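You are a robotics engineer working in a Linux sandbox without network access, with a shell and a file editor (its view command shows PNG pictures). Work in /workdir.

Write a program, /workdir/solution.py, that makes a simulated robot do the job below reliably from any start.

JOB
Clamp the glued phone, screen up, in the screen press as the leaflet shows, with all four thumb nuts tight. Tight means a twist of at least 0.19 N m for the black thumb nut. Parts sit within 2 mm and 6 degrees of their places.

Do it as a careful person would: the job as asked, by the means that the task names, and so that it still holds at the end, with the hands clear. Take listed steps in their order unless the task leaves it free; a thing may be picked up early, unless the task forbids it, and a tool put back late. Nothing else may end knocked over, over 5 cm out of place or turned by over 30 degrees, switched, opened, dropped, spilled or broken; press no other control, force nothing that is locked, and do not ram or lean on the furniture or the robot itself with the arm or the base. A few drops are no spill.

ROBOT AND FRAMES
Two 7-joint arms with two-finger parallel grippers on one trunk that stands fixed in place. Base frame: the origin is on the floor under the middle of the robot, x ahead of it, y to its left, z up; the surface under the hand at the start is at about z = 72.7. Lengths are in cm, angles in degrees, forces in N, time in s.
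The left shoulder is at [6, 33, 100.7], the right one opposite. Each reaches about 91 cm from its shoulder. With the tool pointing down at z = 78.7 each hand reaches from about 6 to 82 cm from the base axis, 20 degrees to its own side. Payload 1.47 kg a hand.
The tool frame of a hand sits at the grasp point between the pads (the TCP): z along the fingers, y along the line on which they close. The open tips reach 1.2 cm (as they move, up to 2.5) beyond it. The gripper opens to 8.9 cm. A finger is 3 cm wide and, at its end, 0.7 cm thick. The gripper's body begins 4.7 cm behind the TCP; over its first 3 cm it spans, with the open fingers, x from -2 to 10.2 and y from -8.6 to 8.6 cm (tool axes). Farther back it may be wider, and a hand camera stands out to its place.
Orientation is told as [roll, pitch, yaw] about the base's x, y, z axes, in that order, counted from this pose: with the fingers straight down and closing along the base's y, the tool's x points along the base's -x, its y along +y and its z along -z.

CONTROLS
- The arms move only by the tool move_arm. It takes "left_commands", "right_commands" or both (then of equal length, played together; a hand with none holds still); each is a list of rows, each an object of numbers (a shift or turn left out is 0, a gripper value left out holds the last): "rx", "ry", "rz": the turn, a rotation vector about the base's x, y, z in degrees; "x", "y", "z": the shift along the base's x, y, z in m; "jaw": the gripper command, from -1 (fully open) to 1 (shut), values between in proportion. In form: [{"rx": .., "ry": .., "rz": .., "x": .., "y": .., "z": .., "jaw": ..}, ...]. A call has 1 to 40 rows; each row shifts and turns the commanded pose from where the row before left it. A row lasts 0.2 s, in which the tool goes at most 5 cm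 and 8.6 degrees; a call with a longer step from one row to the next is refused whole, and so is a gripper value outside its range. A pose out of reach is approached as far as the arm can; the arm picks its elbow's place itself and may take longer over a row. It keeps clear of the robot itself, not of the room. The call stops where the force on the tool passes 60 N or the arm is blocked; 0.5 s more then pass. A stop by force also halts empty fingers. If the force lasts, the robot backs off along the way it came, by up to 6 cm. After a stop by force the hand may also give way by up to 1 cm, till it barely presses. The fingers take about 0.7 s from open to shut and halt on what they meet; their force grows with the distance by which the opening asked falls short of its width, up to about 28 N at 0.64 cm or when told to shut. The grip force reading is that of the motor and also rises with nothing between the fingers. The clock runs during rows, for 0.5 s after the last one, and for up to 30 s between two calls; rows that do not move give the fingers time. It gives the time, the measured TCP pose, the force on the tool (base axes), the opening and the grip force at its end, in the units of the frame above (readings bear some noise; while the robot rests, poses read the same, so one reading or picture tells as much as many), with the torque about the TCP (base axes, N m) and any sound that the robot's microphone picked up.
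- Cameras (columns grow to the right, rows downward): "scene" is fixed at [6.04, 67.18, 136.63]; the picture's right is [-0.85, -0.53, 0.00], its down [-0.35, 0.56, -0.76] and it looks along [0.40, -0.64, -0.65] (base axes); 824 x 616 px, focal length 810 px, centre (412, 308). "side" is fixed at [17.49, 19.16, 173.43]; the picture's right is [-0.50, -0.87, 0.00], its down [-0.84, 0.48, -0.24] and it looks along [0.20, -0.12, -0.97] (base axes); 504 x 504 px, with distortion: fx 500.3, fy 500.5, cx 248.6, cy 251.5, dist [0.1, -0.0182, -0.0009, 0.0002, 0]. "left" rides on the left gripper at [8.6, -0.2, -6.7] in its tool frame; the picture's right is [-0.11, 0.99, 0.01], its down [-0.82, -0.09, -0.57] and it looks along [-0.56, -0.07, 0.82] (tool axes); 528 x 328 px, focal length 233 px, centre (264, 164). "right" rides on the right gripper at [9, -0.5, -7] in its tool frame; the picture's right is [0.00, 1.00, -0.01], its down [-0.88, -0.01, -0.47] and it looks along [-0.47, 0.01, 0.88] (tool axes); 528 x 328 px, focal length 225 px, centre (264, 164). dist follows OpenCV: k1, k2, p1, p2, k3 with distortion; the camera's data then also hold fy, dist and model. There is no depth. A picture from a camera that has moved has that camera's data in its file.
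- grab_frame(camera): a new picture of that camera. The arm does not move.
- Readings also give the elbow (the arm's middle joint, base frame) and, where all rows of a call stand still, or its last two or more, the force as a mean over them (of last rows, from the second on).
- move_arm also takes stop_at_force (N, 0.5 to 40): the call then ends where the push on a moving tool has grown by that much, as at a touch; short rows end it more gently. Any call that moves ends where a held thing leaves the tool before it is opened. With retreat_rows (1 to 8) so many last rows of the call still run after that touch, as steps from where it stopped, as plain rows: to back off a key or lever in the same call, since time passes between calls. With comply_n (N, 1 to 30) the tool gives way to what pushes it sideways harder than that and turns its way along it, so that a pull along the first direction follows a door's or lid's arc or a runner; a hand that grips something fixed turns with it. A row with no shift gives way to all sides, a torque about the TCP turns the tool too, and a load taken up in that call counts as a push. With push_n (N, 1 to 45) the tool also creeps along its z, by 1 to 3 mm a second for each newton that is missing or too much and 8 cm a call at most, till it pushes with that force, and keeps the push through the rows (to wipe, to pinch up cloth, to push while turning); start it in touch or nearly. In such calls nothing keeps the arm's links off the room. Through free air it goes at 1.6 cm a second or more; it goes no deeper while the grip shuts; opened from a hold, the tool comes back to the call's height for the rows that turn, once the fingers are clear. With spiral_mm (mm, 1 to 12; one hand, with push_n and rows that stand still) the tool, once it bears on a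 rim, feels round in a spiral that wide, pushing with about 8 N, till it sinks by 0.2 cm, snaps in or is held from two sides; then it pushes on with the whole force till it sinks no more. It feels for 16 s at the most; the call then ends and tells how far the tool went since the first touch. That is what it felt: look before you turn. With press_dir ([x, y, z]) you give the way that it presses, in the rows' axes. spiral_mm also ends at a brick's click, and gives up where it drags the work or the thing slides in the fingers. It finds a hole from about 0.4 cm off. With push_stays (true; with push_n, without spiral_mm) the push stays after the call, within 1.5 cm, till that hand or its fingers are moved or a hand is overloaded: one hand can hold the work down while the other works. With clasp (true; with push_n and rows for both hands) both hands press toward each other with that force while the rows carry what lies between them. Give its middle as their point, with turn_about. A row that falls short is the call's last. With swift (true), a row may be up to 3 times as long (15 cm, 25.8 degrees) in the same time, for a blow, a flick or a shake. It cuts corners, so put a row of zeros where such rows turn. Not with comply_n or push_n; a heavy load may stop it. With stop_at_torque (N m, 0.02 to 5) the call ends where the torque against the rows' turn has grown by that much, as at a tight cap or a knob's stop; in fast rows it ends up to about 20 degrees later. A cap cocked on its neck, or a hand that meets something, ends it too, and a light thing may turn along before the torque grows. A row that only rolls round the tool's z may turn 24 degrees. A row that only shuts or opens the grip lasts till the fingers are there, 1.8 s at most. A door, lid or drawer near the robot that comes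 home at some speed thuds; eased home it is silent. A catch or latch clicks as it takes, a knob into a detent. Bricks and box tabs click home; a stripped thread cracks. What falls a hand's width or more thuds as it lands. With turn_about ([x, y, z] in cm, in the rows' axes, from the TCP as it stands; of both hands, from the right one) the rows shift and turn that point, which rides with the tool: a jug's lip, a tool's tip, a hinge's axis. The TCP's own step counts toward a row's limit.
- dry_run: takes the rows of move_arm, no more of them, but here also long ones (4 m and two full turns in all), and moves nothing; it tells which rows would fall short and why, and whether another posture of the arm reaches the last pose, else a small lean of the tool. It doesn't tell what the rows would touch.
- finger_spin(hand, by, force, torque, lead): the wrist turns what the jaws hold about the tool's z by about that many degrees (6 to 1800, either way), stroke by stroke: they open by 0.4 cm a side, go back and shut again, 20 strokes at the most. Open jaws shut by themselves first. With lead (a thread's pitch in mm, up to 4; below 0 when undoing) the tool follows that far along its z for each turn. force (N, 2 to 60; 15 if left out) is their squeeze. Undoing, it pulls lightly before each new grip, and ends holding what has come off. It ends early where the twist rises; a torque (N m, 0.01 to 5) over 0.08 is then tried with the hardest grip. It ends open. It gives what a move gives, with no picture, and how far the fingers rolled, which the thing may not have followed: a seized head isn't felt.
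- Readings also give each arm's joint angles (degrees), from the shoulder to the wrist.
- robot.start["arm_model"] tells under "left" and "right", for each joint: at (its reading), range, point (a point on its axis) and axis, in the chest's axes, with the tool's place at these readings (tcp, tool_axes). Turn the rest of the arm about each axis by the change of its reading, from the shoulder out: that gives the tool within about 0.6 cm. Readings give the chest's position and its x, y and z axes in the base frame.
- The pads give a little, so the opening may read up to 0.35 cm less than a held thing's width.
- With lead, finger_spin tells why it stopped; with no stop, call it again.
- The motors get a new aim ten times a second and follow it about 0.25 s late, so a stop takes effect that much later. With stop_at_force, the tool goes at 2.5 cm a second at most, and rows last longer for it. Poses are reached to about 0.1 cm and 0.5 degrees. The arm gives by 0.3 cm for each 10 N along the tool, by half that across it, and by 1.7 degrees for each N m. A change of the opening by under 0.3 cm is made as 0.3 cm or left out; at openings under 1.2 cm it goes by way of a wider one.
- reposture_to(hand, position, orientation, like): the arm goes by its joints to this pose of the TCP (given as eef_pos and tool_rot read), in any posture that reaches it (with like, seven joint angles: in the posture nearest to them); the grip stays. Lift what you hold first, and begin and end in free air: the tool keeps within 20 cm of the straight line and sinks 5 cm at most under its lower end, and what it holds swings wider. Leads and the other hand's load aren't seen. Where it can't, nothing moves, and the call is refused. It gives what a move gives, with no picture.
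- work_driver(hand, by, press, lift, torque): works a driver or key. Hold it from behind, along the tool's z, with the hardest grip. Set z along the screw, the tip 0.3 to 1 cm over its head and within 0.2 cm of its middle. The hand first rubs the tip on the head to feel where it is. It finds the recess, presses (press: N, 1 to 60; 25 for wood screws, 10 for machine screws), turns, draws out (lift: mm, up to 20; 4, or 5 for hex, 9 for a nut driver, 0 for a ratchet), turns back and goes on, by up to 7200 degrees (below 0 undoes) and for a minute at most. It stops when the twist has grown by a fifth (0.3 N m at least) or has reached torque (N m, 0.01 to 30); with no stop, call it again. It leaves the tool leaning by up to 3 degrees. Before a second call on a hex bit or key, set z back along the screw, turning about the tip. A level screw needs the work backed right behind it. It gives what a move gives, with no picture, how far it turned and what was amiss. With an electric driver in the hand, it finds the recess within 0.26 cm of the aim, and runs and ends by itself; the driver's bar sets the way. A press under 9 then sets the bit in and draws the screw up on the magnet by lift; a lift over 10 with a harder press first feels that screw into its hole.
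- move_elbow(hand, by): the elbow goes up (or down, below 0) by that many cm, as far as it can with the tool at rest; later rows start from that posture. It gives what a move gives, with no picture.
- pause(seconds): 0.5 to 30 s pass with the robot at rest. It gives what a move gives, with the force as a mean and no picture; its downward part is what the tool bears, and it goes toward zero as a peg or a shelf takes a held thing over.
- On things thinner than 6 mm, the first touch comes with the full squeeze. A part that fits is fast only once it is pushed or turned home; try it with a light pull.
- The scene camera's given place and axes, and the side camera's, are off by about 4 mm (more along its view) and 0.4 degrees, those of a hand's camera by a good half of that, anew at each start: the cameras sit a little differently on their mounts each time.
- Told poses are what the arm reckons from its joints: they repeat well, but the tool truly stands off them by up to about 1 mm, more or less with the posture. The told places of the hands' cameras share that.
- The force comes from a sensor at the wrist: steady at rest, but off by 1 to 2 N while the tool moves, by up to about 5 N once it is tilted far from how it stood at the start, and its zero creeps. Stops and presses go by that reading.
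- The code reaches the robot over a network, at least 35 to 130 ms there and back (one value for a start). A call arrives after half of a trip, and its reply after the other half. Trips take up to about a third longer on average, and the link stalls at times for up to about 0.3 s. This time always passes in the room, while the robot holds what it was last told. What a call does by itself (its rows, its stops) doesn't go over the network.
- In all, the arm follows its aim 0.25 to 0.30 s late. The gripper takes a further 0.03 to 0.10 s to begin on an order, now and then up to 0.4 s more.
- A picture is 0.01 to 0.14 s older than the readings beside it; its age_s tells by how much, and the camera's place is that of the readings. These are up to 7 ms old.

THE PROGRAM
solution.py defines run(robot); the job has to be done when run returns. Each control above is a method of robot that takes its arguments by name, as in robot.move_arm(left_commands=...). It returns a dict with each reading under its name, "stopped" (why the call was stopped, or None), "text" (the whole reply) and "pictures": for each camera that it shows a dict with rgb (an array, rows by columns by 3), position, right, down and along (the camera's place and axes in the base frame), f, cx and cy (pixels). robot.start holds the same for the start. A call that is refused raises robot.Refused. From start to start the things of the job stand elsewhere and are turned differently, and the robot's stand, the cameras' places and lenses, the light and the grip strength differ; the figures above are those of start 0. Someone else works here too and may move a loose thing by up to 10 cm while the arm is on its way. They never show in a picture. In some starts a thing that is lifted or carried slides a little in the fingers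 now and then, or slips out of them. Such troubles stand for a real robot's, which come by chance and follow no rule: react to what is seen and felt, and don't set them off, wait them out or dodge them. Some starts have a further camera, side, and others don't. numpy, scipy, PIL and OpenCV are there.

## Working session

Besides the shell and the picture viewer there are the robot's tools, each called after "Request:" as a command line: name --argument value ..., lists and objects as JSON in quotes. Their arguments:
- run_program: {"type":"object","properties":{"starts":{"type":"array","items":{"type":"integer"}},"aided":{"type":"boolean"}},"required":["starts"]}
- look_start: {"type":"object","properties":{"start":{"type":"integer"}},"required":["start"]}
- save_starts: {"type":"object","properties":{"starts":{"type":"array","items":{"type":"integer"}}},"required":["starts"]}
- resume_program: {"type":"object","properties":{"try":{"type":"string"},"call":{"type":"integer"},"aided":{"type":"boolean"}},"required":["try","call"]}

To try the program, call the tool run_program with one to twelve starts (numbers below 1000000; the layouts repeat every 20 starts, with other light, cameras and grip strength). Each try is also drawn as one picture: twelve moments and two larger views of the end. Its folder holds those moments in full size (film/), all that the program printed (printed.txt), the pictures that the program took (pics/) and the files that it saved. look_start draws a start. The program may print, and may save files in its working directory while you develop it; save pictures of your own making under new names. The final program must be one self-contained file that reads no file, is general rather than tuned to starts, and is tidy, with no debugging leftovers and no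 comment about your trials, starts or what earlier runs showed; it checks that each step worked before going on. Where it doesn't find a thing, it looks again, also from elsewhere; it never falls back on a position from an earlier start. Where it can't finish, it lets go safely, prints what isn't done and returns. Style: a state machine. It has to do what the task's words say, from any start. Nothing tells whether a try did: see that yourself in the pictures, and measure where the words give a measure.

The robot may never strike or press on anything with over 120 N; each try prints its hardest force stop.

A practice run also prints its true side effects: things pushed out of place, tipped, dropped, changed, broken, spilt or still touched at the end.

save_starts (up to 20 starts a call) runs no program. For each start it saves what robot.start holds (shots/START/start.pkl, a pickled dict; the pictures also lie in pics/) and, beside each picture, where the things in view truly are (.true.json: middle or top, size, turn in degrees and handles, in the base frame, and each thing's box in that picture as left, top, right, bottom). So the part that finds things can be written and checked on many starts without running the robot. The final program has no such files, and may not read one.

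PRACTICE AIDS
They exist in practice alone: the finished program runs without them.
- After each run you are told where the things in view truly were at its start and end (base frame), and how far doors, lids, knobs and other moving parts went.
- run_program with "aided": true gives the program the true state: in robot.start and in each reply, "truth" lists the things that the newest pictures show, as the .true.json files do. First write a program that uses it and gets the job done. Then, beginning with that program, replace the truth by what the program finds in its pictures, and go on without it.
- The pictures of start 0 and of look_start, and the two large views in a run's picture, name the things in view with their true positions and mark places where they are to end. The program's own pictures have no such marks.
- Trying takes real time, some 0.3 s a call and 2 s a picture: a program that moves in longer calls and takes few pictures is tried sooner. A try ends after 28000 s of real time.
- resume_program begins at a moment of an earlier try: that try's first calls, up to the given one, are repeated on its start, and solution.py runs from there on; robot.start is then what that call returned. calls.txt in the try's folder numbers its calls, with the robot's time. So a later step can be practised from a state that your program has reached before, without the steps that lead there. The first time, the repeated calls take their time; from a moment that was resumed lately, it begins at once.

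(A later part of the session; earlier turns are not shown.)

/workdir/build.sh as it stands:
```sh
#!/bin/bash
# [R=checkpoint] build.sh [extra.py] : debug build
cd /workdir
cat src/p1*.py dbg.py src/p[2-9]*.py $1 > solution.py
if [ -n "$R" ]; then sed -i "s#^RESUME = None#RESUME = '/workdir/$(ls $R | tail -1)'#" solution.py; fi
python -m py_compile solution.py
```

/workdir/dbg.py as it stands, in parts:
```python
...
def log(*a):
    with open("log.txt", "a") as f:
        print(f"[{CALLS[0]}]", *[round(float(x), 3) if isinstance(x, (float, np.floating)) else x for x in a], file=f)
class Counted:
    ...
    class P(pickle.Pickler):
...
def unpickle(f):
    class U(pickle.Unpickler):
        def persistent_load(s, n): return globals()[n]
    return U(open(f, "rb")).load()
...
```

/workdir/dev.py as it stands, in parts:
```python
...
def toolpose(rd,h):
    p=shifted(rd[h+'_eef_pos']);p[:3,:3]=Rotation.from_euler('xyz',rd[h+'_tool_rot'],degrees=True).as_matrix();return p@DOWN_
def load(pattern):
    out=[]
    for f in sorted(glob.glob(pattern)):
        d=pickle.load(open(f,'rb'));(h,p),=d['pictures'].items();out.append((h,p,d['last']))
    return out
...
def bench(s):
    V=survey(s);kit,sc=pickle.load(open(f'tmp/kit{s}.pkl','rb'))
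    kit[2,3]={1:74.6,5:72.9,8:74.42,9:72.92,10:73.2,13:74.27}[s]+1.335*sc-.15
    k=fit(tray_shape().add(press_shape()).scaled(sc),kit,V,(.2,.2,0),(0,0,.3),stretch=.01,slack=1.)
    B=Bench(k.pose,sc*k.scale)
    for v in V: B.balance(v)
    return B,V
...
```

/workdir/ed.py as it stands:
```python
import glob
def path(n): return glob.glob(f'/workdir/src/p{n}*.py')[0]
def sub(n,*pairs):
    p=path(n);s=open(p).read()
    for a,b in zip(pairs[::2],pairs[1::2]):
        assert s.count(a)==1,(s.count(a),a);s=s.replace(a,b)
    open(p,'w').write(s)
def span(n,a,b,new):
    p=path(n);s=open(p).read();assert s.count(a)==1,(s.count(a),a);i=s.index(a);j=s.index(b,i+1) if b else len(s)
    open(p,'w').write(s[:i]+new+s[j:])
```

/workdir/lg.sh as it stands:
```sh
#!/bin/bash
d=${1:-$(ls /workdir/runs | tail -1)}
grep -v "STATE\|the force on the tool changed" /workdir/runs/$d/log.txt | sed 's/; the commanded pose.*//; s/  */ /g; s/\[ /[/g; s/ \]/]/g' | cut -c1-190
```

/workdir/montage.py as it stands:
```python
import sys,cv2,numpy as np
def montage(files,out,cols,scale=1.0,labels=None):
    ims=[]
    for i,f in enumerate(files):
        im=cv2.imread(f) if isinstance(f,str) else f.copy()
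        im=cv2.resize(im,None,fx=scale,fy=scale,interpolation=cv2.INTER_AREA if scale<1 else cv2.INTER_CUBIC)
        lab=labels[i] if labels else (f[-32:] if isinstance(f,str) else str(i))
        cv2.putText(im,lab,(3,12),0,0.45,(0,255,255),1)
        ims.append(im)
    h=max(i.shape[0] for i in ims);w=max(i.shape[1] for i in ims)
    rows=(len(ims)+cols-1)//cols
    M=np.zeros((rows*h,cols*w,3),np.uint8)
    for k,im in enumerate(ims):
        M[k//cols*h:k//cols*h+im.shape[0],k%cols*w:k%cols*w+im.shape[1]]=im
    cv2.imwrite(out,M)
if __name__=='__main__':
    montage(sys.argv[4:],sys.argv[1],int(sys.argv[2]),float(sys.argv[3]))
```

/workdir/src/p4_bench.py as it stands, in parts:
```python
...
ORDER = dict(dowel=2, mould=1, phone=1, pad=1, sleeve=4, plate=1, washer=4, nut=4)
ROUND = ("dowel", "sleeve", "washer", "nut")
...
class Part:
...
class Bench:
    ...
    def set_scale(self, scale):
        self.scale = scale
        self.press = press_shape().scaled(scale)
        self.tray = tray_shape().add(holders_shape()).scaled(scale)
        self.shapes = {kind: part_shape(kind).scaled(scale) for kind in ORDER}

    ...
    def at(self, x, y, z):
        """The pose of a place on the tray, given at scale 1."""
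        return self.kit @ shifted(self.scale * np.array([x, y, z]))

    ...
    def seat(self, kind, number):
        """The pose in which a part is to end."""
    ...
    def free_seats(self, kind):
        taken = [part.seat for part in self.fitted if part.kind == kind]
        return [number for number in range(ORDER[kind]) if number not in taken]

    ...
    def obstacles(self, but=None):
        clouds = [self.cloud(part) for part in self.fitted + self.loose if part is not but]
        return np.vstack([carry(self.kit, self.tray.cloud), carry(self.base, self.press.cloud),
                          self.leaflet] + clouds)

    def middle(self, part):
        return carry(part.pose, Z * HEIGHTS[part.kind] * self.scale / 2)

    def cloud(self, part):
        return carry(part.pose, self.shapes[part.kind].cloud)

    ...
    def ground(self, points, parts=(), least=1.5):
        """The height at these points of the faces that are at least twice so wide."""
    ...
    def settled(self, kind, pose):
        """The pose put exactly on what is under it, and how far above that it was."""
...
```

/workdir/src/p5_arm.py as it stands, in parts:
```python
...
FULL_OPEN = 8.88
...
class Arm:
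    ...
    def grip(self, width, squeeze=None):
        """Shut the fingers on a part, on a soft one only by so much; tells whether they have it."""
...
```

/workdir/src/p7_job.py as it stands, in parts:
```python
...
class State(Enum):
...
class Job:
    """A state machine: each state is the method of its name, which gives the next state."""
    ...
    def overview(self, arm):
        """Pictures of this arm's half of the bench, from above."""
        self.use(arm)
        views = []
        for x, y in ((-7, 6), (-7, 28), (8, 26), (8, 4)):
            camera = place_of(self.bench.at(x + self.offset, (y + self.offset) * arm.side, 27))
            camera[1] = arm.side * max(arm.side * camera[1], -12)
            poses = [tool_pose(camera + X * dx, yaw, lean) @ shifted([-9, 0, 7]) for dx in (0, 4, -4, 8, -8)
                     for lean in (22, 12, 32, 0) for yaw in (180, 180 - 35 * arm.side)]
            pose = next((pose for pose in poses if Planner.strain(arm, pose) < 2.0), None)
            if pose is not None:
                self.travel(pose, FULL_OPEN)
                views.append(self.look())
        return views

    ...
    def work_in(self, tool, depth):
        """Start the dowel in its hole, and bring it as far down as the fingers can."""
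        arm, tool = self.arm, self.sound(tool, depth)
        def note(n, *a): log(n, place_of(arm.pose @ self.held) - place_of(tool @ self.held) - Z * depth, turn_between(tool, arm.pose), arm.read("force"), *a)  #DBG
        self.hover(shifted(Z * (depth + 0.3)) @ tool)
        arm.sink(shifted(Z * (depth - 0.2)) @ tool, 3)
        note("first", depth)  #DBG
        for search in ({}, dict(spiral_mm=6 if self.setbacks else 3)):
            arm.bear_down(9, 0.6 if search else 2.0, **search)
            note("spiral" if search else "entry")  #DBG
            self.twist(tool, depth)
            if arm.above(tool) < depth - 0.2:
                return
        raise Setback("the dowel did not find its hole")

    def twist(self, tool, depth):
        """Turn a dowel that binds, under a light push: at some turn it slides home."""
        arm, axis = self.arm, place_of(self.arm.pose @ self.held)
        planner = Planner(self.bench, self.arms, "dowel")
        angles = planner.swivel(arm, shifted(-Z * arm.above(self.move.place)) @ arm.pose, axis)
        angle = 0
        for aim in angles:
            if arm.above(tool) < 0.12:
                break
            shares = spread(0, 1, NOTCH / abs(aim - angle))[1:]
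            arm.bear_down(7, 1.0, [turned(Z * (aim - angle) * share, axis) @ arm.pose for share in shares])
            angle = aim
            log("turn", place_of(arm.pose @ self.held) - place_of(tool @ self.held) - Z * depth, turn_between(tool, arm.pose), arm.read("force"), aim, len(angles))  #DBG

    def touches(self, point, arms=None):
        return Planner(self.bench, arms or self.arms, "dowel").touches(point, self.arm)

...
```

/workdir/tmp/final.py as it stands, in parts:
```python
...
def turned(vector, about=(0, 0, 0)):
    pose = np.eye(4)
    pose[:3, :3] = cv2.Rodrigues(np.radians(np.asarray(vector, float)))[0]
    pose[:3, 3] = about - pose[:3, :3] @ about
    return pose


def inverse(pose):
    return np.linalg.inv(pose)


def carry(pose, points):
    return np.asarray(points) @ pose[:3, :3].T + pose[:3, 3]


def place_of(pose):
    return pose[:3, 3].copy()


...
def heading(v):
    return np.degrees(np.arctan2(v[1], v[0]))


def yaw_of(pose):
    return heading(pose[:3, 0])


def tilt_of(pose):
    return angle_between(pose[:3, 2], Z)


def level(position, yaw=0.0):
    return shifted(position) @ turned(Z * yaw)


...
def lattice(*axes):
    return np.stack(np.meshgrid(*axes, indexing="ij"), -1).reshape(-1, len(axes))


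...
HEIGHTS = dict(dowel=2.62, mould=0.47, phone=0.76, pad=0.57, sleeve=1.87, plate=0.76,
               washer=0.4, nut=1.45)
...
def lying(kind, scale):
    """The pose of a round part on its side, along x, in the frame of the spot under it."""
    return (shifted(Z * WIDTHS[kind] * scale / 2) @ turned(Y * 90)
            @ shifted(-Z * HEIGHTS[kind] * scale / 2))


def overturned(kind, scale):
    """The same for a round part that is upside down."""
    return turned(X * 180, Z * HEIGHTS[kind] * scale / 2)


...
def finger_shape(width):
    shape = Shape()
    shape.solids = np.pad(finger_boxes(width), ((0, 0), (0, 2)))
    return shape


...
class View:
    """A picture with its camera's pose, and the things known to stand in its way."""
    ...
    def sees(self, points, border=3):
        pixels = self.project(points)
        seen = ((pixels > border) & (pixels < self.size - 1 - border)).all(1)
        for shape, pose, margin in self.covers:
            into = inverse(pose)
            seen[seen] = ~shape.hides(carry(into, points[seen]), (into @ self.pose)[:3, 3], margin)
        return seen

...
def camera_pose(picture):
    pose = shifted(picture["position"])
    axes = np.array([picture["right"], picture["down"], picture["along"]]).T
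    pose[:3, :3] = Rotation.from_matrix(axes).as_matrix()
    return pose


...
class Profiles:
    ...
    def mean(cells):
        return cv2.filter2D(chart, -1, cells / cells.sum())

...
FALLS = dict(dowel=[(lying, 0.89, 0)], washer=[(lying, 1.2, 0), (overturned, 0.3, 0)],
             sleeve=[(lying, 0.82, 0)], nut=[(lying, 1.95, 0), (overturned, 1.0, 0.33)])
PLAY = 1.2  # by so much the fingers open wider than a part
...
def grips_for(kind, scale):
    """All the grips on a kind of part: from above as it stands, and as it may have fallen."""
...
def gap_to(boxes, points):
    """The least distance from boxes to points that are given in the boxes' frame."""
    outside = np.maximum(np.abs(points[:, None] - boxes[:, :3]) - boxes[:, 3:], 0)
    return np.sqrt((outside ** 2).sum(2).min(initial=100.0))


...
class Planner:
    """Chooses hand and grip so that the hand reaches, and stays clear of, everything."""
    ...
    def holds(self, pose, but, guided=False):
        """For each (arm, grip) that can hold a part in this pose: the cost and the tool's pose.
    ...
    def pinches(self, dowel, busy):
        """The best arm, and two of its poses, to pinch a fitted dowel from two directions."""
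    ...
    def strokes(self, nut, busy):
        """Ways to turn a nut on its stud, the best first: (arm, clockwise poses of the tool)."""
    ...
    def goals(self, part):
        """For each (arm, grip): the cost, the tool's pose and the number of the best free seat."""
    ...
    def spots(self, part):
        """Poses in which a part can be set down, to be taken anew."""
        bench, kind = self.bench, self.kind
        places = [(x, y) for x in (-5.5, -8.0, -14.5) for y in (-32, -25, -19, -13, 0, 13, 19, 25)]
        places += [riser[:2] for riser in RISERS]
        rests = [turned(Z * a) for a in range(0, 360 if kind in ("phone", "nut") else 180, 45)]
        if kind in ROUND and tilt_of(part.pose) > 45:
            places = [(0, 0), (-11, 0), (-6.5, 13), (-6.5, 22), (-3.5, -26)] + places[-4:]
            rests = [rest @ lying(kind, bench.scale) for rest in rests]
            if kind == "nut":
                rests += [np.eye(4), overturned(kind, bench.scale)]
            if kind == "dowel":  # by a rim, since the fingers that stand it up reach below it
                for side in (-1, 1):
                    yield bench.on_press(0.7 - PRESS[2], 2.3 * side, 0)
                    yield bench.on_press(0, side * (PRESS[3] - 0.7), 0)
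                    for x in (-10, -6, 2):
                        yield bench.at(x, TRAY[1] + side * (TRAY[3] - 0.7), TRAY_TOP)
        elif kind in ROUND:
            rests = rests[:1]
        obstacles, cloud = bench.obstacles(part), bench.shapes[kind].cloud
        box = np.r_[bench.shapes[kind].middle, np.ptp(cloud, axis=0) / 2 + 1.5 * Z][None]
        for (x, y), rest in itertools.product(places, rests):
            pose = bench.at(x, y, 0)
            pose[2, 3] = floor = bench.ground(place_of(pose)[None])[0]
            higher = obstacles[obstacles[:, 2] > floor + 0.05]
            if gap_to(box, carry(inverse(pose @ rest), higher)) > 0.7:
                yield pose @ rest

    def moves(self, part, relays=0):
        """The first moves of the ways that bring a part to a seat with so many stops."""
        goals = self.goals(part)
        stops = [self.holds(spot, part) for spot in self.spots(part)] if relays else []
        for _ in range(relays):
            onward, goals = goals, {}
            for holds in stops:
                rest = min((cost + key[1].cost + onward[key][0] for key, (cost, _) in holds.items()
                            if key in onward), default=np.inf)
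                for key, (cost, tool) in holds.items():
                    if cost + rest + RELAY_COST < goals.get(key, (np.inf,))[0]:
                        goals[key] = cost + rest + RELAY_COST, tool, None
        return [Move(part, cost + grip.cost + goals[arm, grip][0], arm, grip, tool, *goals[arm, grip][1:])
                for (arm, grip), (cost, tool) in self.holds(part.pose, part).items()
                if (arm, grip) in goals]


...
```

```bash
cd /workdir && cat > t75.py <<'EOF'
from dev import *
def layouts():
    L={}
    for d in sorted(glob.glob('runs/04[67]_*')+glob.glob('runs/051_*')):
        s=int(d.split('start')[1]);f=sorted(glob.glob(d+'/c*_CHOOSE.pkl'))[0];L[s%20]=f
    return L
if __name__=='__main__':
  for k,f in sorted(layouts().items()):
    B=unpickle(f)[0].bench;s=f'{k:2d} {B.kit[0,3]:.0f},{B.kit[1,3]:.0f},{yaw_of(B.kit):.0f}|'
    for kind in ORDER:
        if kind=='washer' : continue
        s+=' '+kind[:2]
        for p in B.loose:
            if p.kind==kind:
                q=inverse(B.kit)@p.pose;m=carry(inverse(B.kit),B.middle(p))/B.scale
                s+=f'({m[0]:.0f},{m[1]:.0f}'+(f',t{tilt_of(q):.0f}' if tilt_of(q)>2 else '')+')'
    print(s)
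EOF
python t75.py
```

```text
 0 50,0,-0| do(-16,-18)(-9,18) mo(2,14) ph(2,22) pa(1,30) sl(-19,4)(-16,28)(-14,20)(-16,37) pl(5,-15) nu(-3,-28)(-16,-12)(-17,-36)(-19,-2)
 1 70,-6,-5| do(11,5)(-17,2) mo(1,14) ph(0,22) pa(1,30) sl(-16,33)(-8,21)(-19,21)(-18,25) pl(4,-16) nu(1,-28)(-4,-34)(-16,-9)(-10,-36)
 2 48,6,-1| do(-5,36)(-17,8) mo(1,14) ph(1,22) pa(1,30) sl(-12,37)(-19,4)(-18,21)(13,19) pl(2,-17) nu(-2,-28)(-16,-32)(-3,-32)(-10,11)
 3 61,-6,14| do(-16,10)(-12,25) mo(0,14) ph(3,21) pa(1,30) sl(-14,32)(-15,28)(11,21)(-16,-20) pl(2,-16) nu(-12,-8)(-16,5)(1,-32)(6,-27)
 4 67,1,7| do(-13,30)(-3,-29) mo(-0,12) ph(3,21) pa(1,30) sl(-16,2)(-17,14)(12,10)(-18,7) pl(4,-17) nu(-16,-32)(-10,-33)(-18,-20,t12)(-16,-3)
 5 60,-16,-13| do(-12,6)(14,3,t90) mo(2,13) ph(1,22) pa(1,30) sl(-10,19)(-19,26)(-19,-3)(-19,35) pl(6,-25,t3) nu(0,-37)(-16,-37)(-19,10)(3,-11)
 6 58,-11,-2| do(-16,20)(-0,-25) mo(2,14) ph(1,23) pa(1,30) sl(-9,34)(-14,11)(11,-2)(-18,30) pl(3,-15) nu(-16,-14)(4,-32)(-16,-6)(-15,-32)
 7 43,4,2| do(-12,-10)(-12,23) mo(2,11,t2) ph(0,21) pa(1,30) sl(-10,36)(-13,25)(11,18)(-18,18) pl(1,-31) nu(6,-10)(-2,-10)(11,-16)(-14,-34)
 8 50,-18,-5| do(-16,33)(-15,-36,t90) mo(1,13) ph(2,21) pa(1,30) sl(4,37)(-19,23)(-19,37)(-9,26) pl(5,-24,t3) nu(-10,-38)(-13,-15,t8)(-19,-31)(-18,-2,t10)
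 9 53,-3,10| do(-19,13)(-17,-10) mo(1,13) ph(3,22) pa(1,30) sl(-8,19)(13,15)(-19,8)(13,24,t90) pl(3,-17) nu(-17,-38)(-15,-25)(-19,-31)(-2,-31)
10 63,-10,3| do(-14,-37)(-19,-6) mo(2,12) ph(4,20) pa(1,30) sl(-19,7)(13,21)(-15,31)(-18,22) pl(2,-33) nu(-3,-15)(-19,-22)(-19,-12)(-19,-32)
11 51,-12,-7| do(12,13)(-20,7) mo(0,13) ph(1,22) pa(-20,-8,t5) sl(-20,-0)(-12,-2)(-10,11)(-9,38) pl(5,-18) nu(-7,-38)(-1,-26)(-15,-29)
12 60,-6,11| do(-15,-37)(14,1) mo(2,14,t3) ph(1,22) pa(1,30) sl(-20,26)(-10,12)(-20,15)(-11,37) pl(7,-22,t5) nu(-2,-38)(-12,-32)(-15,1)(-19,-19)
13 51,-8,-8| do(-11,-36)(-12,-3) mo(0,11) ph(-0,21) pa(1,30) sl(-14,22)(-11,29)(-18,14)(15,2,t90) pl(2,-27,t3) nu(-15,-25)(2,-10)(-17,-30)(-18,-9,t10)
14 64,0,-13| do(-15,9)(-16,23) mo(1,13,t2) ph(3,22) pa(1,30) sl(-10,12)(-8,20)(-19,6)(-13,26) pl(4,-20,t5) nu(-3,-32)(-14,-37)(-12,-15)(-18,0,t11)
15 55,-8,-8| do(-13,-15)(11,4) mo(2,12) ph(2,22) pa(1,30) sl(-7,20)(-14,3)(10,25)(-13,27) pl(5,-25,t4) nu(-3,-12)(-12,-32)(8,-11)(-16,-21)
16 48,2,-2| do(-15,16)(-16,20) mo(-0,13) ph(-0,22) pa(1,30) sl(-5,37)(-13,32)(-11,19)(-10,30) pl(2,-22,t5) nu(-8,-37)(-15,-33)(-18,-3,t10)(-13,-13)
17 56,-2,-6| do(-15,-18)(-7,20) mo(2,13) ph(1,20) pa(1,30) sl(-8,14)(-14,2)(-16,5)(-9,25) pl(5,-14) nu(-10,-32)(4,-26)(-16,-7)(-18,20,t10)
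18 48,-8,-7| do(-12,7)(8,-14) mo(-0,13) ph(1,20) pa(1,30) sl(11,10)(9,-9)(-18,13)(-10,35) pl(4,-29,t3) nu(10,-18)(-7,-33)(-14,-20)
19 69,-11,8| do(-19,-16)(-12,-4) mo(2,14,t2) ph(0,21) pa(1,30) sl(-16,15)(-15,5)(-11,32)(-19,22) pl(1,-27,t3) nu(6,-10)(-13,1)(-19,0)(-19,-10)
```

```bash
cd /workdir && cat > t76.py <<'EOF'
# planner feasibility on made-up layouts
from t75 import *
import multiprocessing as mp, dev
L=layouts(); L.pop(11); L.pop(18)
def make(seed):
    rng=np.random.default_rng(seed);job=unpickle(L[list(L)[seed%len(L)]])[0];B=job.bench;B.set_scale(B.scale)
    kit=level([rng.uniform(43,70),rng.uniform(-18,6),B.kit[2,3]],rng.uniform(-15,15));T=kit@inverse(B.kit)
    B.kit=B.base=kit;B.leaflet=carry(T,B.leaflet)
    for p in B.loose:p.pose=T@p.pose
    for p in B.loose:
        if p.kind in('phone','plate') and rng.random()<.5: p.pose=p.pose@turned(Z*180)
    B.loose=[p for p in B.loose if p.kind not in('dowel','sleeve','nut')]
    for kind in ['dowel']*2+['sleeve']*4+['nut']*4:
        while 1:
            x=rng.uniform(-20,15);y=rng.uniform(*dict(dowel=(-38,38),sleeve=(-10,38),nut=(-38,12))[kind])
            pose=B.at(x,y,0)@turned(Z*rng.uniform(0,360));pose[2,3]=floor=B.ground(place_of(pose)[None],B.fitted)[0]
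            if floor>B.kit[2,3]-1 or pose[0,3]>82: continue
            if kind!='nut' and rng.random()<.15: pose=pose@lying(kind,B.scale)
            c=B.shapes[kind].cloud;box=np.r_[B.shapes[kind].middle,np.ptp(c,axis=0)/2][None]
            ob=B.obstacles();big=np.vstack([B.cloud(p) for p in B.loose]+[carry(B.base,B.press.cloud),B.leaflet])
            if gap_to(box,carry(inverse(pose),ob[ob[:,2]>floor+.05]))>.1 and gap_to(box,carry(inverse(pose),big))>1.3:break
        B.loose.append(Part(kind,pose))
    return job
def one(seed):
    job=make(seed);B=job.bench;out=[];rel=0
    loc=lambda p:(p.kind,*np.round(carry(inverse(B.kit),B.middle(p))[:2]/B.scale).tolist(),round(tilt_of(p.pose)),round(heading((inverse(B.kit)@p.pose)[:3,2 if p.kind in ROUND else 0])))
    if not any(w[0]<6 for a in job.arms for w in job.touches(place_of(B.at(-2,3.5*a.side,0)),[a])): out.append('gauge')
    while B.due:
        kind=B.due;P=Planner(B,job.arms,kind);parts=[p for p in B.loose if p.kind==kind]
        for r in range(3):
            M=[m for p in parts for m in P.moves(p,r)]
            if M:break
        if not M:
            out.append(loc(parts[0])+(len(P.holds(parts[0].pose,parts[0])),len(P.goals(parts[0]))));part,seat=parts[0],B.free_seats(kind)[0]
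        else:
            m=min(M,key=lambda m:m.cost);part,seat=m.part,m.seat
            if seat is None:
                rel+=1;part.pose=B.settled(kind,m.goal)[0]
                if rel<12:continue
                out.append('loop');break
        B.loose.remove(part);f=Part(kind,B.seat(kind,seat),seat=seat)
        if kind in('dowel','pad'):
            for n in ([seat] if kind=='dowel' else (0,1)):
                if not job.touches(carry(B.seat('dowel',n),Z*HEIGHTS['dowel']*B.scale)):out.append('touch')
        if kind=='dowel':
            try:P.pinches(f,job.arm)
            except Setback:out.append('pinch')
        B.fitted.append(f)
        if kind=='nut':
            for n in [f] if B.due else B.fitted[-4:]:
                S=P.strokes(n,job.arm)
                if not S:out.append(('stroke',n.seat))
    s=f'{seed} {B.kit[0,3]:.0f},{B.kit[1,3]:.0f},{yaw_of(B.kit):.0f} rel {rel} {out}'
    if out:print(s,flush=True)
    return rel,len(out)
if __name__=='__main__':
    cv2.setNumThreads(1);t=time.time()
    R=np.array(mp.Pool(2).map(one,range(int(sys.argv[1]),int(sys.argv[2])),1));print(len(R),np.bincount(R[:,0]),(R[:,1]>0).sum(),time.time()-t)
EOF
OMP_NUM_THREADS=1 OPENBLAS_NUM_THREADS=1 timeout 570 python t76.py 0 40
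```

```text
18 54,-1,-7 rel 2 [('sleeve', -13.0, 1.0, 90, 19, 50, 17)]
36 48,-8,12 rel 0 [('sleeve', -18.0, 5.0, 90, 85, 34, 15)]
40 [26 11  2  1] 2 519.996036529541
```

```bash
cd /workdir && cat > t77.py <<'EOF'
from t76 import *
def upto(seed,kind_):
    job=make(seed);B=job.bench
    while B.due:
        kind=B.due;P=Planner(B,job.arms,kind);parts=[p for p in B.loose if p.kind==kind]
        if kind==kind_:
            for r in range(3):
                M=[m for p in parts for m in P.moves(p,r)]
                if M:break
            if not M:return job,P,parts[0]
            m=min(M,key=lambda m:m.cost);part,seat=m.part,m.seat;print('move',r,m.arm.name,P.grips.index(m.grip),round(tilt_of(part.pose)),seat,round(m.cost,1))
            if seat is None: part.pose=B.settled(kind,m.goal)[0];continue
        else: part,seat=parts[0],B.free_seats(kind)[0]
        B.loose.remove(part);B.fitted.append(Part(kind,B.seat(kind,seat),seat=seat))
if __name__=='__main__':
  for seed in map(int,sys.argv[2:]):
    job,P,part=upto(seed,sys.argv[1]);B=job.bench
    f=lambda H:' '.join(sorted(f'{a.name[0]}{P.grips.index(g)}' for a,g in H))
    print('grips',[(i,round(g.tool[2,2],2)) for i,g in enumerate(P.grips)][:12])
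    print('part',place_of(part.pose),f(P.holds(part.pose,part)));print('goals',B.free_seats(part.kind),f(P.goals(part)))
    for s in P.spots(part):
        H=P.holds(s,part);print(carry(inverse(B.kit),B.middle(Part(part.kind,s)))[:2].round(),round(heading(s[:3,2])),len(H),f({k:v for k,v in H.items() if P.grips.index(k[1])<11}),end=' | ')
    print()
EOF
OMP_NUM_THREADS=1 python t77.py sleeve 18 36
```

```text
move 0 right 3 0 1 4.3
move 0 left 10 90 0 7.2
move 0 left 10 90 3 7.6
grips [(0, np.float64(-1.0)), (1, np.float64(-1.0)), (2, np.float64(-0.98)), (3, np.float64(-0.98)), (4, np.float64(-0.94)), (5, np.float64(-0.94)), (6, np.float64(-0.87)), (7, np.float64(-0.87)), (8, np.float64(-0.71)), (9, np.float64(-0.71)), (10, np.float64(-0.47)), (11, np.float64(-0.0))]
part [40.25  1.27 75.36] l10 l11 l12 l13 l14 l15 l16 l17 l18 l19 l20 l21 l22 l23 l24 l25 l26 l27 l28 l29 l30 l31 l32 l33 l34 r10 r11 r12 r13 r14 r15 r16 r17 r18 r19 r20 r21 r22 r23 r24 r25 r26 r27 r28 r29 r30 r31 r32 r33 r34
goals [2] l1 l2 l3 l4 l5 l7 l8 l9 r1 r2 r3 r4 r5 r6 r7 r8 r9
[-11.   0.] 83 24  | [-7. 13.] 83 35  | [-7. 22.] -7 44 l10 r10 | [-7. 22.] 38 47 l10 r10 | [-7. 22.] 83 50 l10 r10 | [-7. 22.] 128 50 l10 r10 | [ -4. -27.] -7 29 r10 | [ -4. -27.] 38 26 r10 | [ -4. -27.] 83 27 r10 | [ -4. -27.] 128 25 r10 | [ 1. 13.] -7 48 l10 r10 | [ 1. 13.] 38 45 l10 | [ 1. 13.] 83 49 l10 r10 | [ 1. 13.] 128 50 l10 r10 | [ 2. 22.] -7 36 l10 r10 | [ 2. 22.] 38 31 l10 r10 | [ 2. 22.] 83 41 l10 r10 | [ 2. 22.] 128 35 l10 | [ 1. 31.] -7 21 l10 | [ 1. 31.] 38 25 l10 | [ 1. 31.] 83 25 l10 | [ 1. 31.] 128 25 l10 | 
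move 0 left 1 0 3 3.8
move 0 left 1 0 0 4.0
move 0 right 1 0 1 5.0
grips [(0, np.float64(-1.0)), (1, np.float64(-1.0)), (2, np.float64(-0.98)), (3, np.float64(-0.98)), (4, np.float64(-0.94)), (5, np.float64(-0.94)), (6, np.float64(-0.87)), (7, np.float64(-0.87)), (8, np.float64(-0.71)), (9, np.float64(-0.71)), (10, np.float64(-0.47)), (11, np.float64(-0.0))]
part [28.85 -8.51 74.58] l17 l18 l19 l20 l21 l22 l24 l25 l26 l27 l28 l29 l30 l31 l32 l33 l34 r17 r18 r19 r20 r21 r22 r24 r25 r26 r27 r28 r29 r30 r31 r32 r33 r34
goals [2] l1 l2 l3 l5 l7 l9 r1 r2 r3 r4 r5 r6 r7 r8 r9
[-11.   0.] 102 24  | [-7. 13.] 102 36  | [-7. 22.] 12 50 l10 r10 | [-7. 22.] 57 46 l10 r10 | [-7. 22.] 102 50 l10 r10 | [-7. 22.] 147 44 l10 r10 | [ -4. -27.] 12 21 r10 | [ -4. -27.] 147 24  | [ 1. 13.] 12 50 l10 r10 | [ 1. 13.] 57 48 l10 r10 | [ 1. 13.] 102 50 l10 r10 | [ 1. 13.] 147 45 l10 r10 | [ 2. 22.] 12 50 l10 r10 | [ 2. 22.] 57 45 l10 | [ 2. 22.] 102 50 l10 r10 | [ 2. 22.] 147 44 l10 r10 | [ 1. 31.] 12 50 l10 r10 | [ 1. 31.] 57 45 l10 | [ 1. 31.] 102 50 l10 r10 | [ 1. 31.] 147 46 l10 r10 | 
```

```bash
cd /workdir && cat > e56.py <<'EOF'
from ed import *
sub(6, '''            rests = [rest @ lying(kind, bench.scale) for rest in rests]
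            if kind == "nut":
                rests += [np.eye(4), overturned(kind, bench.scale)]
''','''            rests = [rest @ lying(kind, bench.scale) for rest in rests] + [np.eye(4)] * (kind != "dowel")
            if kind == "nut":
                rests.append(overturned(kind, bench.scale))
''')
sub(7,'''            self.twist(tool, depth)
''','''            self.twist(tool)
''','''    def twist(self, tool, depth):''','''    def twist(self, tool):''',
'''log("turn", place_of(arm.pose @ self.held) - place_of(tool @ self.held) - Z * depth,''','''log("turn", place_of(arm.pose @ self.held) - place_of(tool @ self.held),''')
EOF
python e56.py; cat > t78.py <<'EOF'
from t76 import *
for k in ROUND: print(k,[(i,round(g.overhang,2),round(g.tool[2,3],2)) for i,g in enumerate(grips_for(k,1.0)) if g.cost==4.8])
for s in (18,36): print(one(s))
EOF
OMP_NUM_THREADS=1 python t78.py
```

```text
dowel [(10, np.float64(0.45), np.float64(2.1))]
sleeve [(10, np.float64(0.89), np.float64(1.67))]
washer [(10, np.float64(1.25), np.float64(1.31)), (35, np.float64(1.01), np.float64(-2.63))]
nut [(10, 0, np.float64(2.58)), (59, 0, np.float64(-1.56))]
18 54,-1,-7 rel 2 [('sleeve', -13.0, 1.0, 90, 19, 50, 17)]
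(2, 1)
36 48,-8,12 rel 0 [('sleeve', -18.0, 5.0, 90, 85, 34, 15)]
(0, 1)
```

```bash
cd /workdir && cat > t79.py <<'EOF'
# can the last seat be reached with the quarter-turn grip?
from t76 import *
def last(seed):
    job=make(seed);B=job.bench;out=[]
    for kind in ORDER:
        B.loose=[p for p in B.loose if p.kind!=kind]
        new=[Part(kind,B.seat(kind,n),seat=n) for n in range(ORDER[kind])];old=list(B.fitted)
        if kind in ROUND:
            for n in range(ORDER[kind]):
                B.fitted=old+[p for p in new if p.seat!=n];P=Planner(B,job.arms,kind);P.grips=P.grips[10:11]
                out.append(len(P.goals(None))>0)
        B.fitted=old+new
    return out
if __name__=='__main__': print(np.array(mp.Pool(2).map(last,range(100))).mean(0))
EOF
OMP_NUM_THREADS=1 python t79.py
```

```text
[0.  0.  1.  1.  0.9 1.  1.  1.  1.  1.  1.  1.  1.  1. ]
```

```bash
cd /workdir && cat > e57.py <<'EOF'
from ed import *
sub(6, '''            rests = [rest @ lying(kind, bench.scale) for rest in rests] + [np.eye(4)] * (kind != "dowel")
            if kind == "nut":
                rests.append(overturned(kind, bench.scale))
''','''            rests = [rest @ lying(kind, bench.scale) for rest in rests]
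            rests += dict(sleeve=[np.eye(4)], nut=[np.eye(4), overturned(kind, bench.scale)]).get(kind, [])
''','''sleeve=[(lying, 0.82, 0)]''','''sleeve=[(lying, 0.82, 0.95)]''',
'''                if (arm, grip) in goals]
''','''                if (arm, grip) in goals and not (grip.drop and tool[2, 0] > 0)]
''')
EOF
python e57.py; OMP_NUM_THREADS=1 python t78.py | tail -2;  OMP_NUM_THREADS=1 python - <<'EOF'
from dev import *
for sc in (.96,1,1.04): print([round(g.overhang,2) for g in grips_for('sleeve',sc) if g.cost==4.8])
EOF
grep -h "MOVE sleeve" runs/051_start229/log.txt runs/051_start233/log.txt runs/051_start230/log.txt; ls runs/051_start233/c0[34]* | tr '\n' ' '; cat x_mould.py | head -30
```

```text
(3, 0)
(2, 0)
[np.float64(0.93)]
[np.float64(0.89)]
[np.float64(0.86)]
[332] MOVE sleeve left 3.252 relays 0 [32.93  1.43 72.99] yaw/lean [130.   0. 100.   0.] seat 3
[356] MOVE sleeve left 3.297 relays 0 [41.85 14.11 73.72] yaw/lean [145.   0. 100.   0.] seat 0
[385] MOVE sleeve left 3.854 relays 0 [62.49 14.06 72.99] yaw/lean [250.   0. 100.   0.] seat 2
[407] MOVE sleeve left 21.923 relays 1 [61.08 22.04 72.91] yaw/lean [192.   0. 145.  -0.] seat None
[429] MOVE sleeve right 8.887 relays 0 [51.41  9.38 74.39] yaw/lean [325. -28. 295.  62.] seat 1
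[277] MOVE sleeve left 2.975 relays 0 [34.83  9.38 74.38] yaw/lean [142.   0.  82.   0.] seat 3
[303] MOVE sleeve left 3.015 relays 0 [39.6  16.35 75.15] yaw/lean [157.   0.  82.   0.] seat 0
[325] MOVE sleeve left 3.842 relays 0 [43.76 23.52 75.15] yaw/lean [232.   0.  82.   0.] seat 1
[356] MOVE sleeve right 19.018 relays 1 [66.13 -7.28 74.3 ] yaw/lean [344.   0. 172.   0.] seat None
[376] MOVE sleeve right 7.719 relays 0 [53.8   4.84 75.85] yaw/lean [352. -28. 292.  62.] seat 2
[356] MOVE sleeve right 3.226 relays 0 [44.03 -4.24 73.28] yaw/lean [213.   0. 273.   0.] seat 3
[386] MOVE sleeve right 3.94 relays 0 [43.99 11.44 73.28] yaw/lean [228.   0. 273.   0.] seat 1
[413] MOVE sleeve left 3.944 relays 0 [46.44 19.72 74.02] yaw/lean [228.  20.  93.  20.] seat 0
[441] MOVE sleeve left 6.937 relays 0 [74.47 12.11 73.28] yaw/lean [198.  30. 108.  30.] seat 2
runs/051_start233/c0300_CHECK.pkl runs/051_start233/c0302_CHOOSE.pkl runs/051_start233/c0303_PICK.pkl runs/051_start233/c0311_INSERT.pkl runs/051_start233/c0311_INSPECT.pkl runs/051_start233/c0322_CHECK.pkl runs/051_start233/c0324_CHOOSE.pkl runs/051_start233/c0325_PICK.pkl runs/051_start233/c0333_INSERT.pkl runs/051_start233/c0333_INSPECT.pkl runs/051_start233/c0351_CHECK.pkl runs/051_start233/c0353_CHOOSE.pkl runs/051_start233/c0356_PICK.pkl runs/051_start233/c0366_SET_ASIDE.pkl runs/051_start233/c0375_CHOOSE.pkl runs/051_start233/c0376_PICK.pkl runs/051_start233/c0387_INSERT.pkl runs/051_start233/c0387_INSPECT.pkl runs/051_start233/c0401_CHECK.pkl runs/051_start233/c0403_CHOOSE.pkl runs/051_start233/c0404_PICK.pkl runs/051_start233/c0412_INSPECT.pkl runs/051_start233/c0415_INSERT.pkl runs/051_start233/c0476_CHECK.pkl runs/051_start233/c0479_CHOOSE.pkl runs/051_start233/c0480_PICK.pkl runs/051_start233/c0488_INSPECT.pkl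 runs/051_start233/c0491_INSERT.pkl 
# test only: ways to grip the mould
def choose(self):
    planner = Planner(self.bench, self.arms, "mould")
    part, = [p for p in self.bench.loose if p.kind == "mould"]
    self.move = min(planner.moves(part), key=lambda m: m.cost)
    self.use(self.move.arm)
    return State.PICK
Job.choose = choose
_reach = Job.reach_down
def reach_down(self, tool, kind):
    tool = _reach(self, tool, kind)
    arm, w = self.arm, self.move.grip.width
    V = dict(A=(0, [-.45]), B=(0, [-.6]), C=(0, [.3, -.1, -.5]))
    for rep in range(7):
        for name, (dz, steps) in V.items():
            arm.go(shifted(Z * dz) @ tool, step=0.4)
            a = [bool(arm.play([jaw_row(w + s)])) for s in steps]
            r1 = (round(arm.width - w, 2), float(arm.read("grip_force")))
            for _ in range(2):
                r1 += ("w%d" % bool(arm.play([{}] * 4)), round(arm.width - w, 2), float(arm.read("grip_force")))
            b = bool(arm.shift(Z * 1.5, 0.4))
            c = bool(arm.go(shifted(Z * 2) @ tool, step=0.4)) if b else False
            if False and name in "AB": arm.picture()
            log("TRY", name, int(any(a)), int(b), int(c), *r1, round(arm.width - w, 2), float(arm.read("grip_force")))
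            if arm.go(shifted(Z * dz) @ tool, step=0.4): arm.go(shifted(Z * dz) @ tool, step=0.4)
            arm.set_width(w + PLAY)
    self.setbacks = 99
    raise Setback("done")
Job.reach_down = reach_down
```

```bash
cd /workdir && sed -i 's/sleeve=\[(lying, 0.82, 0.95)\]/sleeve=[(lying, 0.82, 0.9)]/' src/p6_plan.py && cat > x_stand.py <<'EOF'


# test only: the lying sleeve has to be stood up first
_goals = Planner.goals
Planner.goals = lambda s, part: {k: v for k, v in _goals(s, part).items() if k[1].upright}
_choose = Job.choose
Job.choose = lambda s: _choose(s) if s.bench.due == "sleeve" else State.FINISH
EOF
R='runs/051_start233/c0375*' ./build.sh x_stand.py; sed -n 373,377p runs/051_start233/calls.txt | cut -c1-150
```

```text
373 672.3 s move_arm
374 673.2 s move_arm
375 675.4 s move_arm
376 675.8 s dry_run
377 675.8 s dry_run
```

Request:
resume_program --try "051_start233" --call 375

```text
start 233: the program ran to its end; ended at 783 s after 56 calls; force stops 0; side effects: none; picture: runs/052_start233/film.png
truly, at the start (base frame, cm): brass dowel middle [38.6, -8.7, 75.6], turned -147.0 degrees; brass dowel middle [34.6, -41.7, 74.8], turned 166.0 degrees; blue mould middle [52.7, 3.6, 75.4], turned 77.0 degrees; glued phone middle [53.6, 12.9, 75.4], turned -113.0 degrees; foam pad middle [56.0, 22.5, 75.3], turned -98.0 degrees; clear pressure plate middle [49.4, -35.0, 76.1], turned 110.0 degrees; red stop sleeve middle [66.0, -7.3, 74.3], turned 74.0 degrees; white washer middle [41.5, -17.0, 75.2], turned -117.0 degrees; red stop sleeve middle [43.5, 23.4, 75.2], turned 73.0 degrees; white washer middle [40.7, -23.0, 75.2], turned 60.0 degrees; red stop sleeve middle [39.4, 16.2, 75.2], turned -155.0 degrees; white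 washer middle [39.9, -29.2, 75.2], turned 83.0 degrees; red stop sleeve middle [34.6, 9.4, 74.4], turned 126.0 degrees; white washer middle [38.9, -35.2, 75.2], turned -107.0 degrees; black thumb nut middle [51.2, -17.6, 75.0], turned 115.0 degrees; black thumb nut middle [29.8, -35.1, 75.0], turned -99.0 degrees
truly, at the end (base frame, cm): brass dowel middle [57.9, -8.6, 76.1], turned -135.0 degrees; blue mould middle [50.9, -7.7, 76.0], turned 82.0 degrees; glued phone middle [50.9, -7.7, 76.5], turned -98.0 degrees; foam pad middle [50.9, -7.6, 77.2], turned -98.0 degrees; clear pressure plate middle [49.4, -35.0, 76.1], turned 110.0 degrees; red stop sleeve middle [55.9, -13.0, 76.6], turned -151.0 degrees; white washer middle [41.5, -17.0, 75.2], turned -117.0 degrees; red stop sleeve middle [44.5, -11.5, 76.6], turned -76.0 degrees; white washer middle [40.7, -23.0, 75.2], turned 60.0 degrees; red stop sleeve middle [57.2, -3.8, 76.6], turned 129.0 degrees; white washer middle [39.9, -29.2, 75.2], turned 83.0 degrees; red stop sleeve middle [45.9, -2.1, 76.6], turned 65.0 degrees; white washer middle [38.9, -35.2, 75.2], turned -107.0 degrees; black thumb nut middle [51.2, -17.6, 75.0], turned 115.0 degrees; black thumb nut middle [29.8, -35.1, 75.0], turned -99.0 degrees; black thumb nut middle [31.6, -14.4, 74.3], turned -71.0 degrees
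Not done: 1 x plate to fit, 4 x washer to fit, 4 x nut to fit.
```

```bash
cd /workdir && ./lg.sh 052_start233 | head -40; ./lg.sh 051_start233 | awk -F'[][]' '$2>=404 && $2<=480'
```

```text
[378] MOVE sleeve left 17.158 relays 1 [53.8 4.84 75.85] yaw/lean [172. -28. 52. 62.] seat None
[381] seen [0. 0.19 0.] 90.0 [0.91 0.72] [-0. -0. 0.] 0.82
[383] seen [-0.02 -0.01 0.] 90.0 [0.93 0.77] [-0. -0.01 0.] 0.916
[386] down [0.04 -0.04 -0.04] True
[388] grip -0.072 22.2 [0.3 0.1 -0.1]
[391] tuck left 67 7 0.114
[392] held [0.03 -0.02 0.04] [0.02 0.13 0.] 0.949 [0.01 -0.02 0.06] [0.02 0.31 -0.02] 0.945
[395] held [-0.01 -0.05 -0.01] [0. 0.05 -0.08] 0.943 [-0.03 -0.04 0.01] [0.02 0.09 -0.19] 0.944
[397] put down [-0.06 0.02 -0.05]
[402] MOVE sleeve right 3.0 relays 0 [53.8 4.84 75.93] yaw/lean [217. 0. 262. 0.] seat 2
[404] tuck right 22 15 0.12
[405] seen [0.17 -0.06 0.] 0.0 [0.99 0.79] [0. 0. 0.] 0.972
[407] seen [-0.04 0.03 0.] 0.0 [0.96 0.81] [-0.03 0.01 0.] 0.914
[409] down [0.05 0.08 -0.02] False
[410] grip 0.028 21.3 [-0.2 -0.1 0.8]
[413] held [-0.07 -0.02 -0.03] [0.06 0.02 0.] 0.921 [-0.16 -0.02 0.08] [0.2 0.76 0.01] 0.916
[413] press [-0.07 0.15 0.] [0.11 0.06 -0.05] 0.934 784 
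[416] held [-0.05 -0.04 -0.02] [0.01 0.02 0.] 0.896 [-0.15 -0.04 0.09] [0.16 0.81 0.04] 0.89
[416] press [0.01 -0.01 0.] [0.1 0.09 -0.02] 0.948 733 
[422] entry [-0.01 0.01 3.52] [-0.2 0.03 0.] depth 4.699 [-0.1 -0.4 0.1] 767.0
[423] sunk [0.11 0.09 0.02] [-0.14 -0.28 0.] depth 4.699 [-0.7 -1.1 5.] 771.8
[427] press [-0.02 0.01 0.] [0.08 0.06 0.02] 0.959 736 
[427] check sleeve [0.06 0.01 0.] [0.03 -0.01 -0.] 0.85 776.5
[404] MOVE plate right 0.134 relays 0 [49.59 -34.99 74.98] yaw/lean [200. 1. 172. 0.] seat 0
[406] seen [-0.07 0.04 0.05] 3.486 [0.96 0.94] [0. 0. 0.] 0.931
[408] seen [-0.04 -0.02 -0.02] 3.438 [0.94 0.95] [0.01 0.01 0.] 0.868
[410] down [0.06 -0.04 -0.03] False
[411] grip 0.112 27.0 [-0.6 -0.8 1.1]
[415] press [0.1 -0.23 0.] [0.05 0. 0.03] 0.926 934 
[415] presence sleeve 3 0.96 0.039 80 0.704
[415] presence sleeve 0 0.967 0.063 122 0.655
[415] presence sleeve 1 0.971 0.044 79 0.0
[415] presence sleeve 2 0.936 0.065 85 0.0
[417] held [0.01 -0.02 0.01] [0.1 -0.17 -0.17] 0.899 [0.11 -0.02 -0.01] [0.08 -0.37 -0.18] 0.913
[417] press [0.05 -0.01 0.] [0.08 0.09 -0.01] 0.931 815 
[420] held [0.03 0.04 0.01] [-0.08 -0.17 0.03] 0.935 [0.02 0.05 -0.01] [-0.18 -2.06 0.01] 0.82
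[420] press [-0.04 -0.03 0.] [0.09 0.03 0.] 0.919 812 
[423] no entry [0.01 0.03 2.78] [0.02 0.01 0.08] depth 2.805 [-0.5 -0.4 0.2] 756.5
[434] no entry [0.11 -0. 2.79] [0.02 0.01 0.08] depth 2.805 [-0.6 -0.7 2.] 769.9
[446] no entry [0.15 0.08 2.8] [0.02 0.01 0.08] depth 2.805 [-0.5 -0.6 0.1] 785.7
[458] no entry [0.02 0.07 2.79] [0.02 0.01 0.08] depth 2.805 [-0.1 -0.5 0.8] 801.5
[468] no entry [-0.02 0.08 2.8] [0.02 0.01 0.08] depth 2.805 [-0.4 -0.8 2.2] 814.9
[472] entry [-0.01 -0.13 2.05] [0.04 0.11 0.08] depth 2.805 [2.1 -1.1 -1.3] 819.8
[473] sunk [0.05 -0.14 0.41] [-0.07 0.03 0.08] depth 2.805 [-0.8 -1.5 5.3] 823.6
[474] ledge [0.21 -0.21 -0.01] [-0.03 0.33 0.18] depth 2.805 [-1. -0.7 5.] 840.4
[479] press [0.01 0.05 0.] [0. 0.08 0.07] 0.936 859 
[479] check plate [0.08 0.02 0.] [0.47 0.15 -0.06] 0.87 846.4
[480] MOVE washer right 1.958 relays 0 [41.66 -17.12 75.19] yaw/lean [247. 0. 232. 0.] seat 3
```

```bash
cd /workdir && cat > t80.py <<'EOF'
# do the overview pictures cover all the places where parts may lie?
from t76 import *
(h,pic,rd),=load(sorted(glob.glob('runs/051_start233/v*.pkl'))[0]);MOUNT=inverse(toolpose(rd,h))@camera_pose(pic)
def cover(seed):
    job=make(seed);B=job.bench;V=[]
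    if seed%2:
        rng=np.random.default_rng(seed);B.kit=B.base=level([rng.choice([42,71]),rng.choice([-19,8]),B.kit[2,3]],rng.choice([-15,15]))
    job.use=lambda a:None;job.travel=lambda p,w:V.append(p);job.look=lambda:None
    n=[len(job.overview(a)) for a in job.arms]
    P=lattice(np.arange(-24,19,2.),np.arange(-46,47,2.),[-1.5]);Q=carry(B.kit,P*B.scale);seen=0
    for t in V:
        v=View(pic,t@MOUNT);v.covers=[(finger_shape(FULL_OPEN),t,.3)];seen=seen+v.sees(Q,12)*(np.linalg.norm(Q-place_of(v.pose),axis=1)<45)
    core=(P[:,0]>-21)&(P[:,0]<16)&(abs(P[:,1])<39)
    if (seen[core]==0).any() or min(n)<4: print(seed,place_of(B.kit)[:2].round(),round(yaw_of(B.kit)),n,(seen==0).sum(),P[core&(seen==0)][:4,:2].tolist())
    return (seen==0).sum()
print(np.percentile([cover(s) for s in range(60)],[50,90,100]))
EOF
OMP_NUM_THREADS=1 python t80.py; OMP_NUM_THREADS=1 OPENBLAS_NUM_THREADS=1 nohup python t76.py 40 200 > tmp/t76.out 2>&1 &
```

```text
0 [ 60. -12.] -14 [4, 4] 20 [[-20.0, 36.0], [-20.0, 38.0]]
1 [42.  8.] 15 [4, 4] 22 [[-20.0, -38.0]]
3 [ 71. -19.] -15 [4, 4] 20 [[-20.0, 36.0], [-20.0, 38.0]]
5 [71.  8.] -15 [4, 4] 21 [[-20.0, 36.0], [-20.0, 38.0]]
6 [ 58. -10.] -4 [4, 4] 28 [[-20.0, 38.0], [-18.0, 38.0]]
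8 [52.  6.] -5 [4, 4] 27 [[-20.0, 38.0], [-18.0, 38.0]]
12 [50.  5.] -9 [4, 4] 24 [[-20.0, 38.0]]
16 [58. -8.] -12 [4, 4] 22 [[-20.0, 36.0], [-20.0, 38.0]]
17 [71.  8.] -15 [4, 4] 20 [[-20.0, 36.0], [-20.0, 38.0]]
18 [54. -1.] -7 [4, 4] 28 [[-20.0, 38.0], [-18.0, 38.0]]
19 [ 71. -19.] -15 [4, 4] 19 [[-20.0, 36.0], [-20.0, 38.0]]
20 [51. -7.] -11 [4, 4] 22 [[-20.0, 38.0]]
21 [42.  8.] -15 [4, 4] 21 [[-20.0, 36.0], [-20.0, 38.0]]
22 [ 53. -13.] -12 [4, 4] 21 [[-20.0, 36.0], [-20.0, 38.0]]
23 [42.  8.] -15 [4, 4] 21 [[-20.0, 36.0], [-20.0, 38.0]]
26 [ 56. -12.] -13 [4, 4] 20 [[-20.0, 36.0], [-20.0, 38.0]]
27 [42.  8.] -15 [4, 4] 21 [[-20.0, 36.0], [-20.0, 38.0]]
30 [49. -8.] -12 [4, 4] 22 [[-20.0, 36.0], [-20.0, 38.0]]
31 [71.  8.] -15 [4, 4] 21 [[-20.0, 36.0], [-20.0, 38.0]]
32 [47. -4.] -4 [4, 4] 28 [[-20.0, 38.0], [-18.0, 38.0]]
33 [ 71. -19.] -15 [4, 4] 20 [[-20.0, 36.0], [-20.0, 38.0]]
34 [43.  3.] -8 [4, 4] 26 [[-20.0, 38.0]]
35 [ 42. -19.] 15 [4, 4] 22 [[-20.0, -38.0]]
36 [48. -8.] 12 [4, 4] 25 [[-20.0, -38.0]]
37 [42.  8.] 15 [4, 4] 22 [[-20.0, -38.0]]
39 [71.  8.] -15 [4, 4] 21 [[-20.0, 36.0], [-20.0, 38.0]]
43 [71.  8.] -15 [4, 4] 21 [[-20.0, 36.0], [-20.0, 38.0]]
44 [ 46. -12.] -3 [4, 4] 30 [[-20.0, 38.0]]
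46 [ 67. -16.] -7 [4, 4] 26 [[-20.0, 38.0]]
53 [ 71. -19.] 15 [4, 4] 22 [[-20.0, -38.0]]
54 [49. -6.] -13 [4, 4] 21 [[-20.0, 36.0], [-20.0, 38.0]]
55 [71.  8.] 15 [4, 4] 22 [[-20.0, -38.0]]
56 [ 63. -18.] 14 [4, 4] 22 [[-20.0, -38.0]]
58 [51.  3.] -8 [4, 4] 26 [[-20.0, 38.0]]
[21.5 28.  30. ]
```

```bash
cd /workdir && sed -i 's/for x, y in ((-7, 6), (-7, 28), (8, 26), (8, 4)):/for x, y in ((-7, 6), (-10, 30), (8, 26), (8, 4)):/' src/p7_job.py && OMP_NUM_THREADS=1 python t80.py | tail -12; cat > t81.py <<'EOF'
from t76 import *
(h,pic,rd),=load(sorted(glob.glob('runs/051_start233/v*.pkl'))[0]);MOUNT=inverse(toolpose(rd,h))@camera_pose(pic)
xs,ys=np.arange(-34,27,3.),np.arange(-54,55,3.)
def cover(seed):
    job=make(seed);B=job.bench;out=[]
    for job.setbacks in range(3):
        V=[];job.use=lambda a:None;job.travel=lambda p,w:V.append(p);job.look=lambda:None
        n=[len(job.overview(a)) for a in job.arms]
        Q=carry(B.kit,lattice(xs,ys,[-1.5])*B.scale);seen=0
        for t in V:
            v=View(pic,t@MOUNT);v.covers=[(finger_shape(FULL_OPEN),t,.3)];seen=seen+v.sees(Q,12)*(np.linalg.norm(Q-place_of(v.pose),axis=1)<45)
        out.append(seen>0)
    return out
R=np.array([cover(s) for s in range(27)]).reshape(27,3,len(xs),len(ys))
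for i,x in enumerate(xs): print(f'{x:4.0f}',''.join(str(v//3) for v in R[:,0,i].sum(0)),''.join(str(v//3) for v in R[:,:,i].any(1).sum(0)))
EOF
OMP_NUM_THREADS=1 python t81.py
```

```text
[11. 15. 16.]
 -34 1000022234410013300010000222344100133 3320269988886468999997658999998313454
 -31 2201579999743257567556545799997431244 5433679999998799999999979999997765577
 -28 4202469999767999999999998799997421346 7559999999999999999999999999999999789
 -25 4420489999979999999999999999999413467 8889999999999999999999999999999999999
 -22 6442599999979999999999999999999644678 8898999999999999999999999999999999999
 -19 9754999999999999999999999999999986889 9989999999999999999999999999999999999
 -16 9989999999999999999999999999999999999 9999999999999999999999999999999999999
 -13 9999999999999999999999999999999999999 9999999999999999999999999999999999999
 -10 9999999999999999999999999999999999999 9999999999999999999999999999999999999
  -7 9999999999999999999999999999999999999 9999999999999999999999999999999999999
  -4 9999999999999999999999999999999999999 9999999999999999999999999999999999999
  -1 9999999999999999999999999999999999999 9999999999999999999999999999999999999
   2 9999999999999999999999999999999999999 9999999999999999999999999999999999999
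   5 9999999999999999999999999999999999999 9999999999999999999999999999999999999
   8 9999999999999999999999999999999999999 9999999999999999999999999999999999999
  11 9999999999999999999999999999999999999 9999999999999999999999999999999999999
  14 9999999999999999999999999999999999999 9999999999999999999999999999999999999
  17 9999999999999999999999999999999999986 9999999999999999999999999999999999999
  20 9999999999999999999999999999999976542 9999999999999999999999999999999999999
  23 7778888999999999999999999999964443330 9999999999999999999999999999999999866
  26 5555445555555555556555554300000000000 8889999999999999999999999999999964444
```

```bash
cd /workdir && sleep 575; cat tmp/t76.out
```

```text
59 59,2,-11 rel 1 [('dowel', 13.0, -6.0, 90, -106, 0, 20)]
```

```bash
cd /workdir && while pgrep -f "t76.py 40" >/dev/null; do sleep 10; done; cat tmp/t76.out
```

```text
Still running in the background as job /tmp/bash_jobs.1000/2b798c68baef (pid 20507).
```

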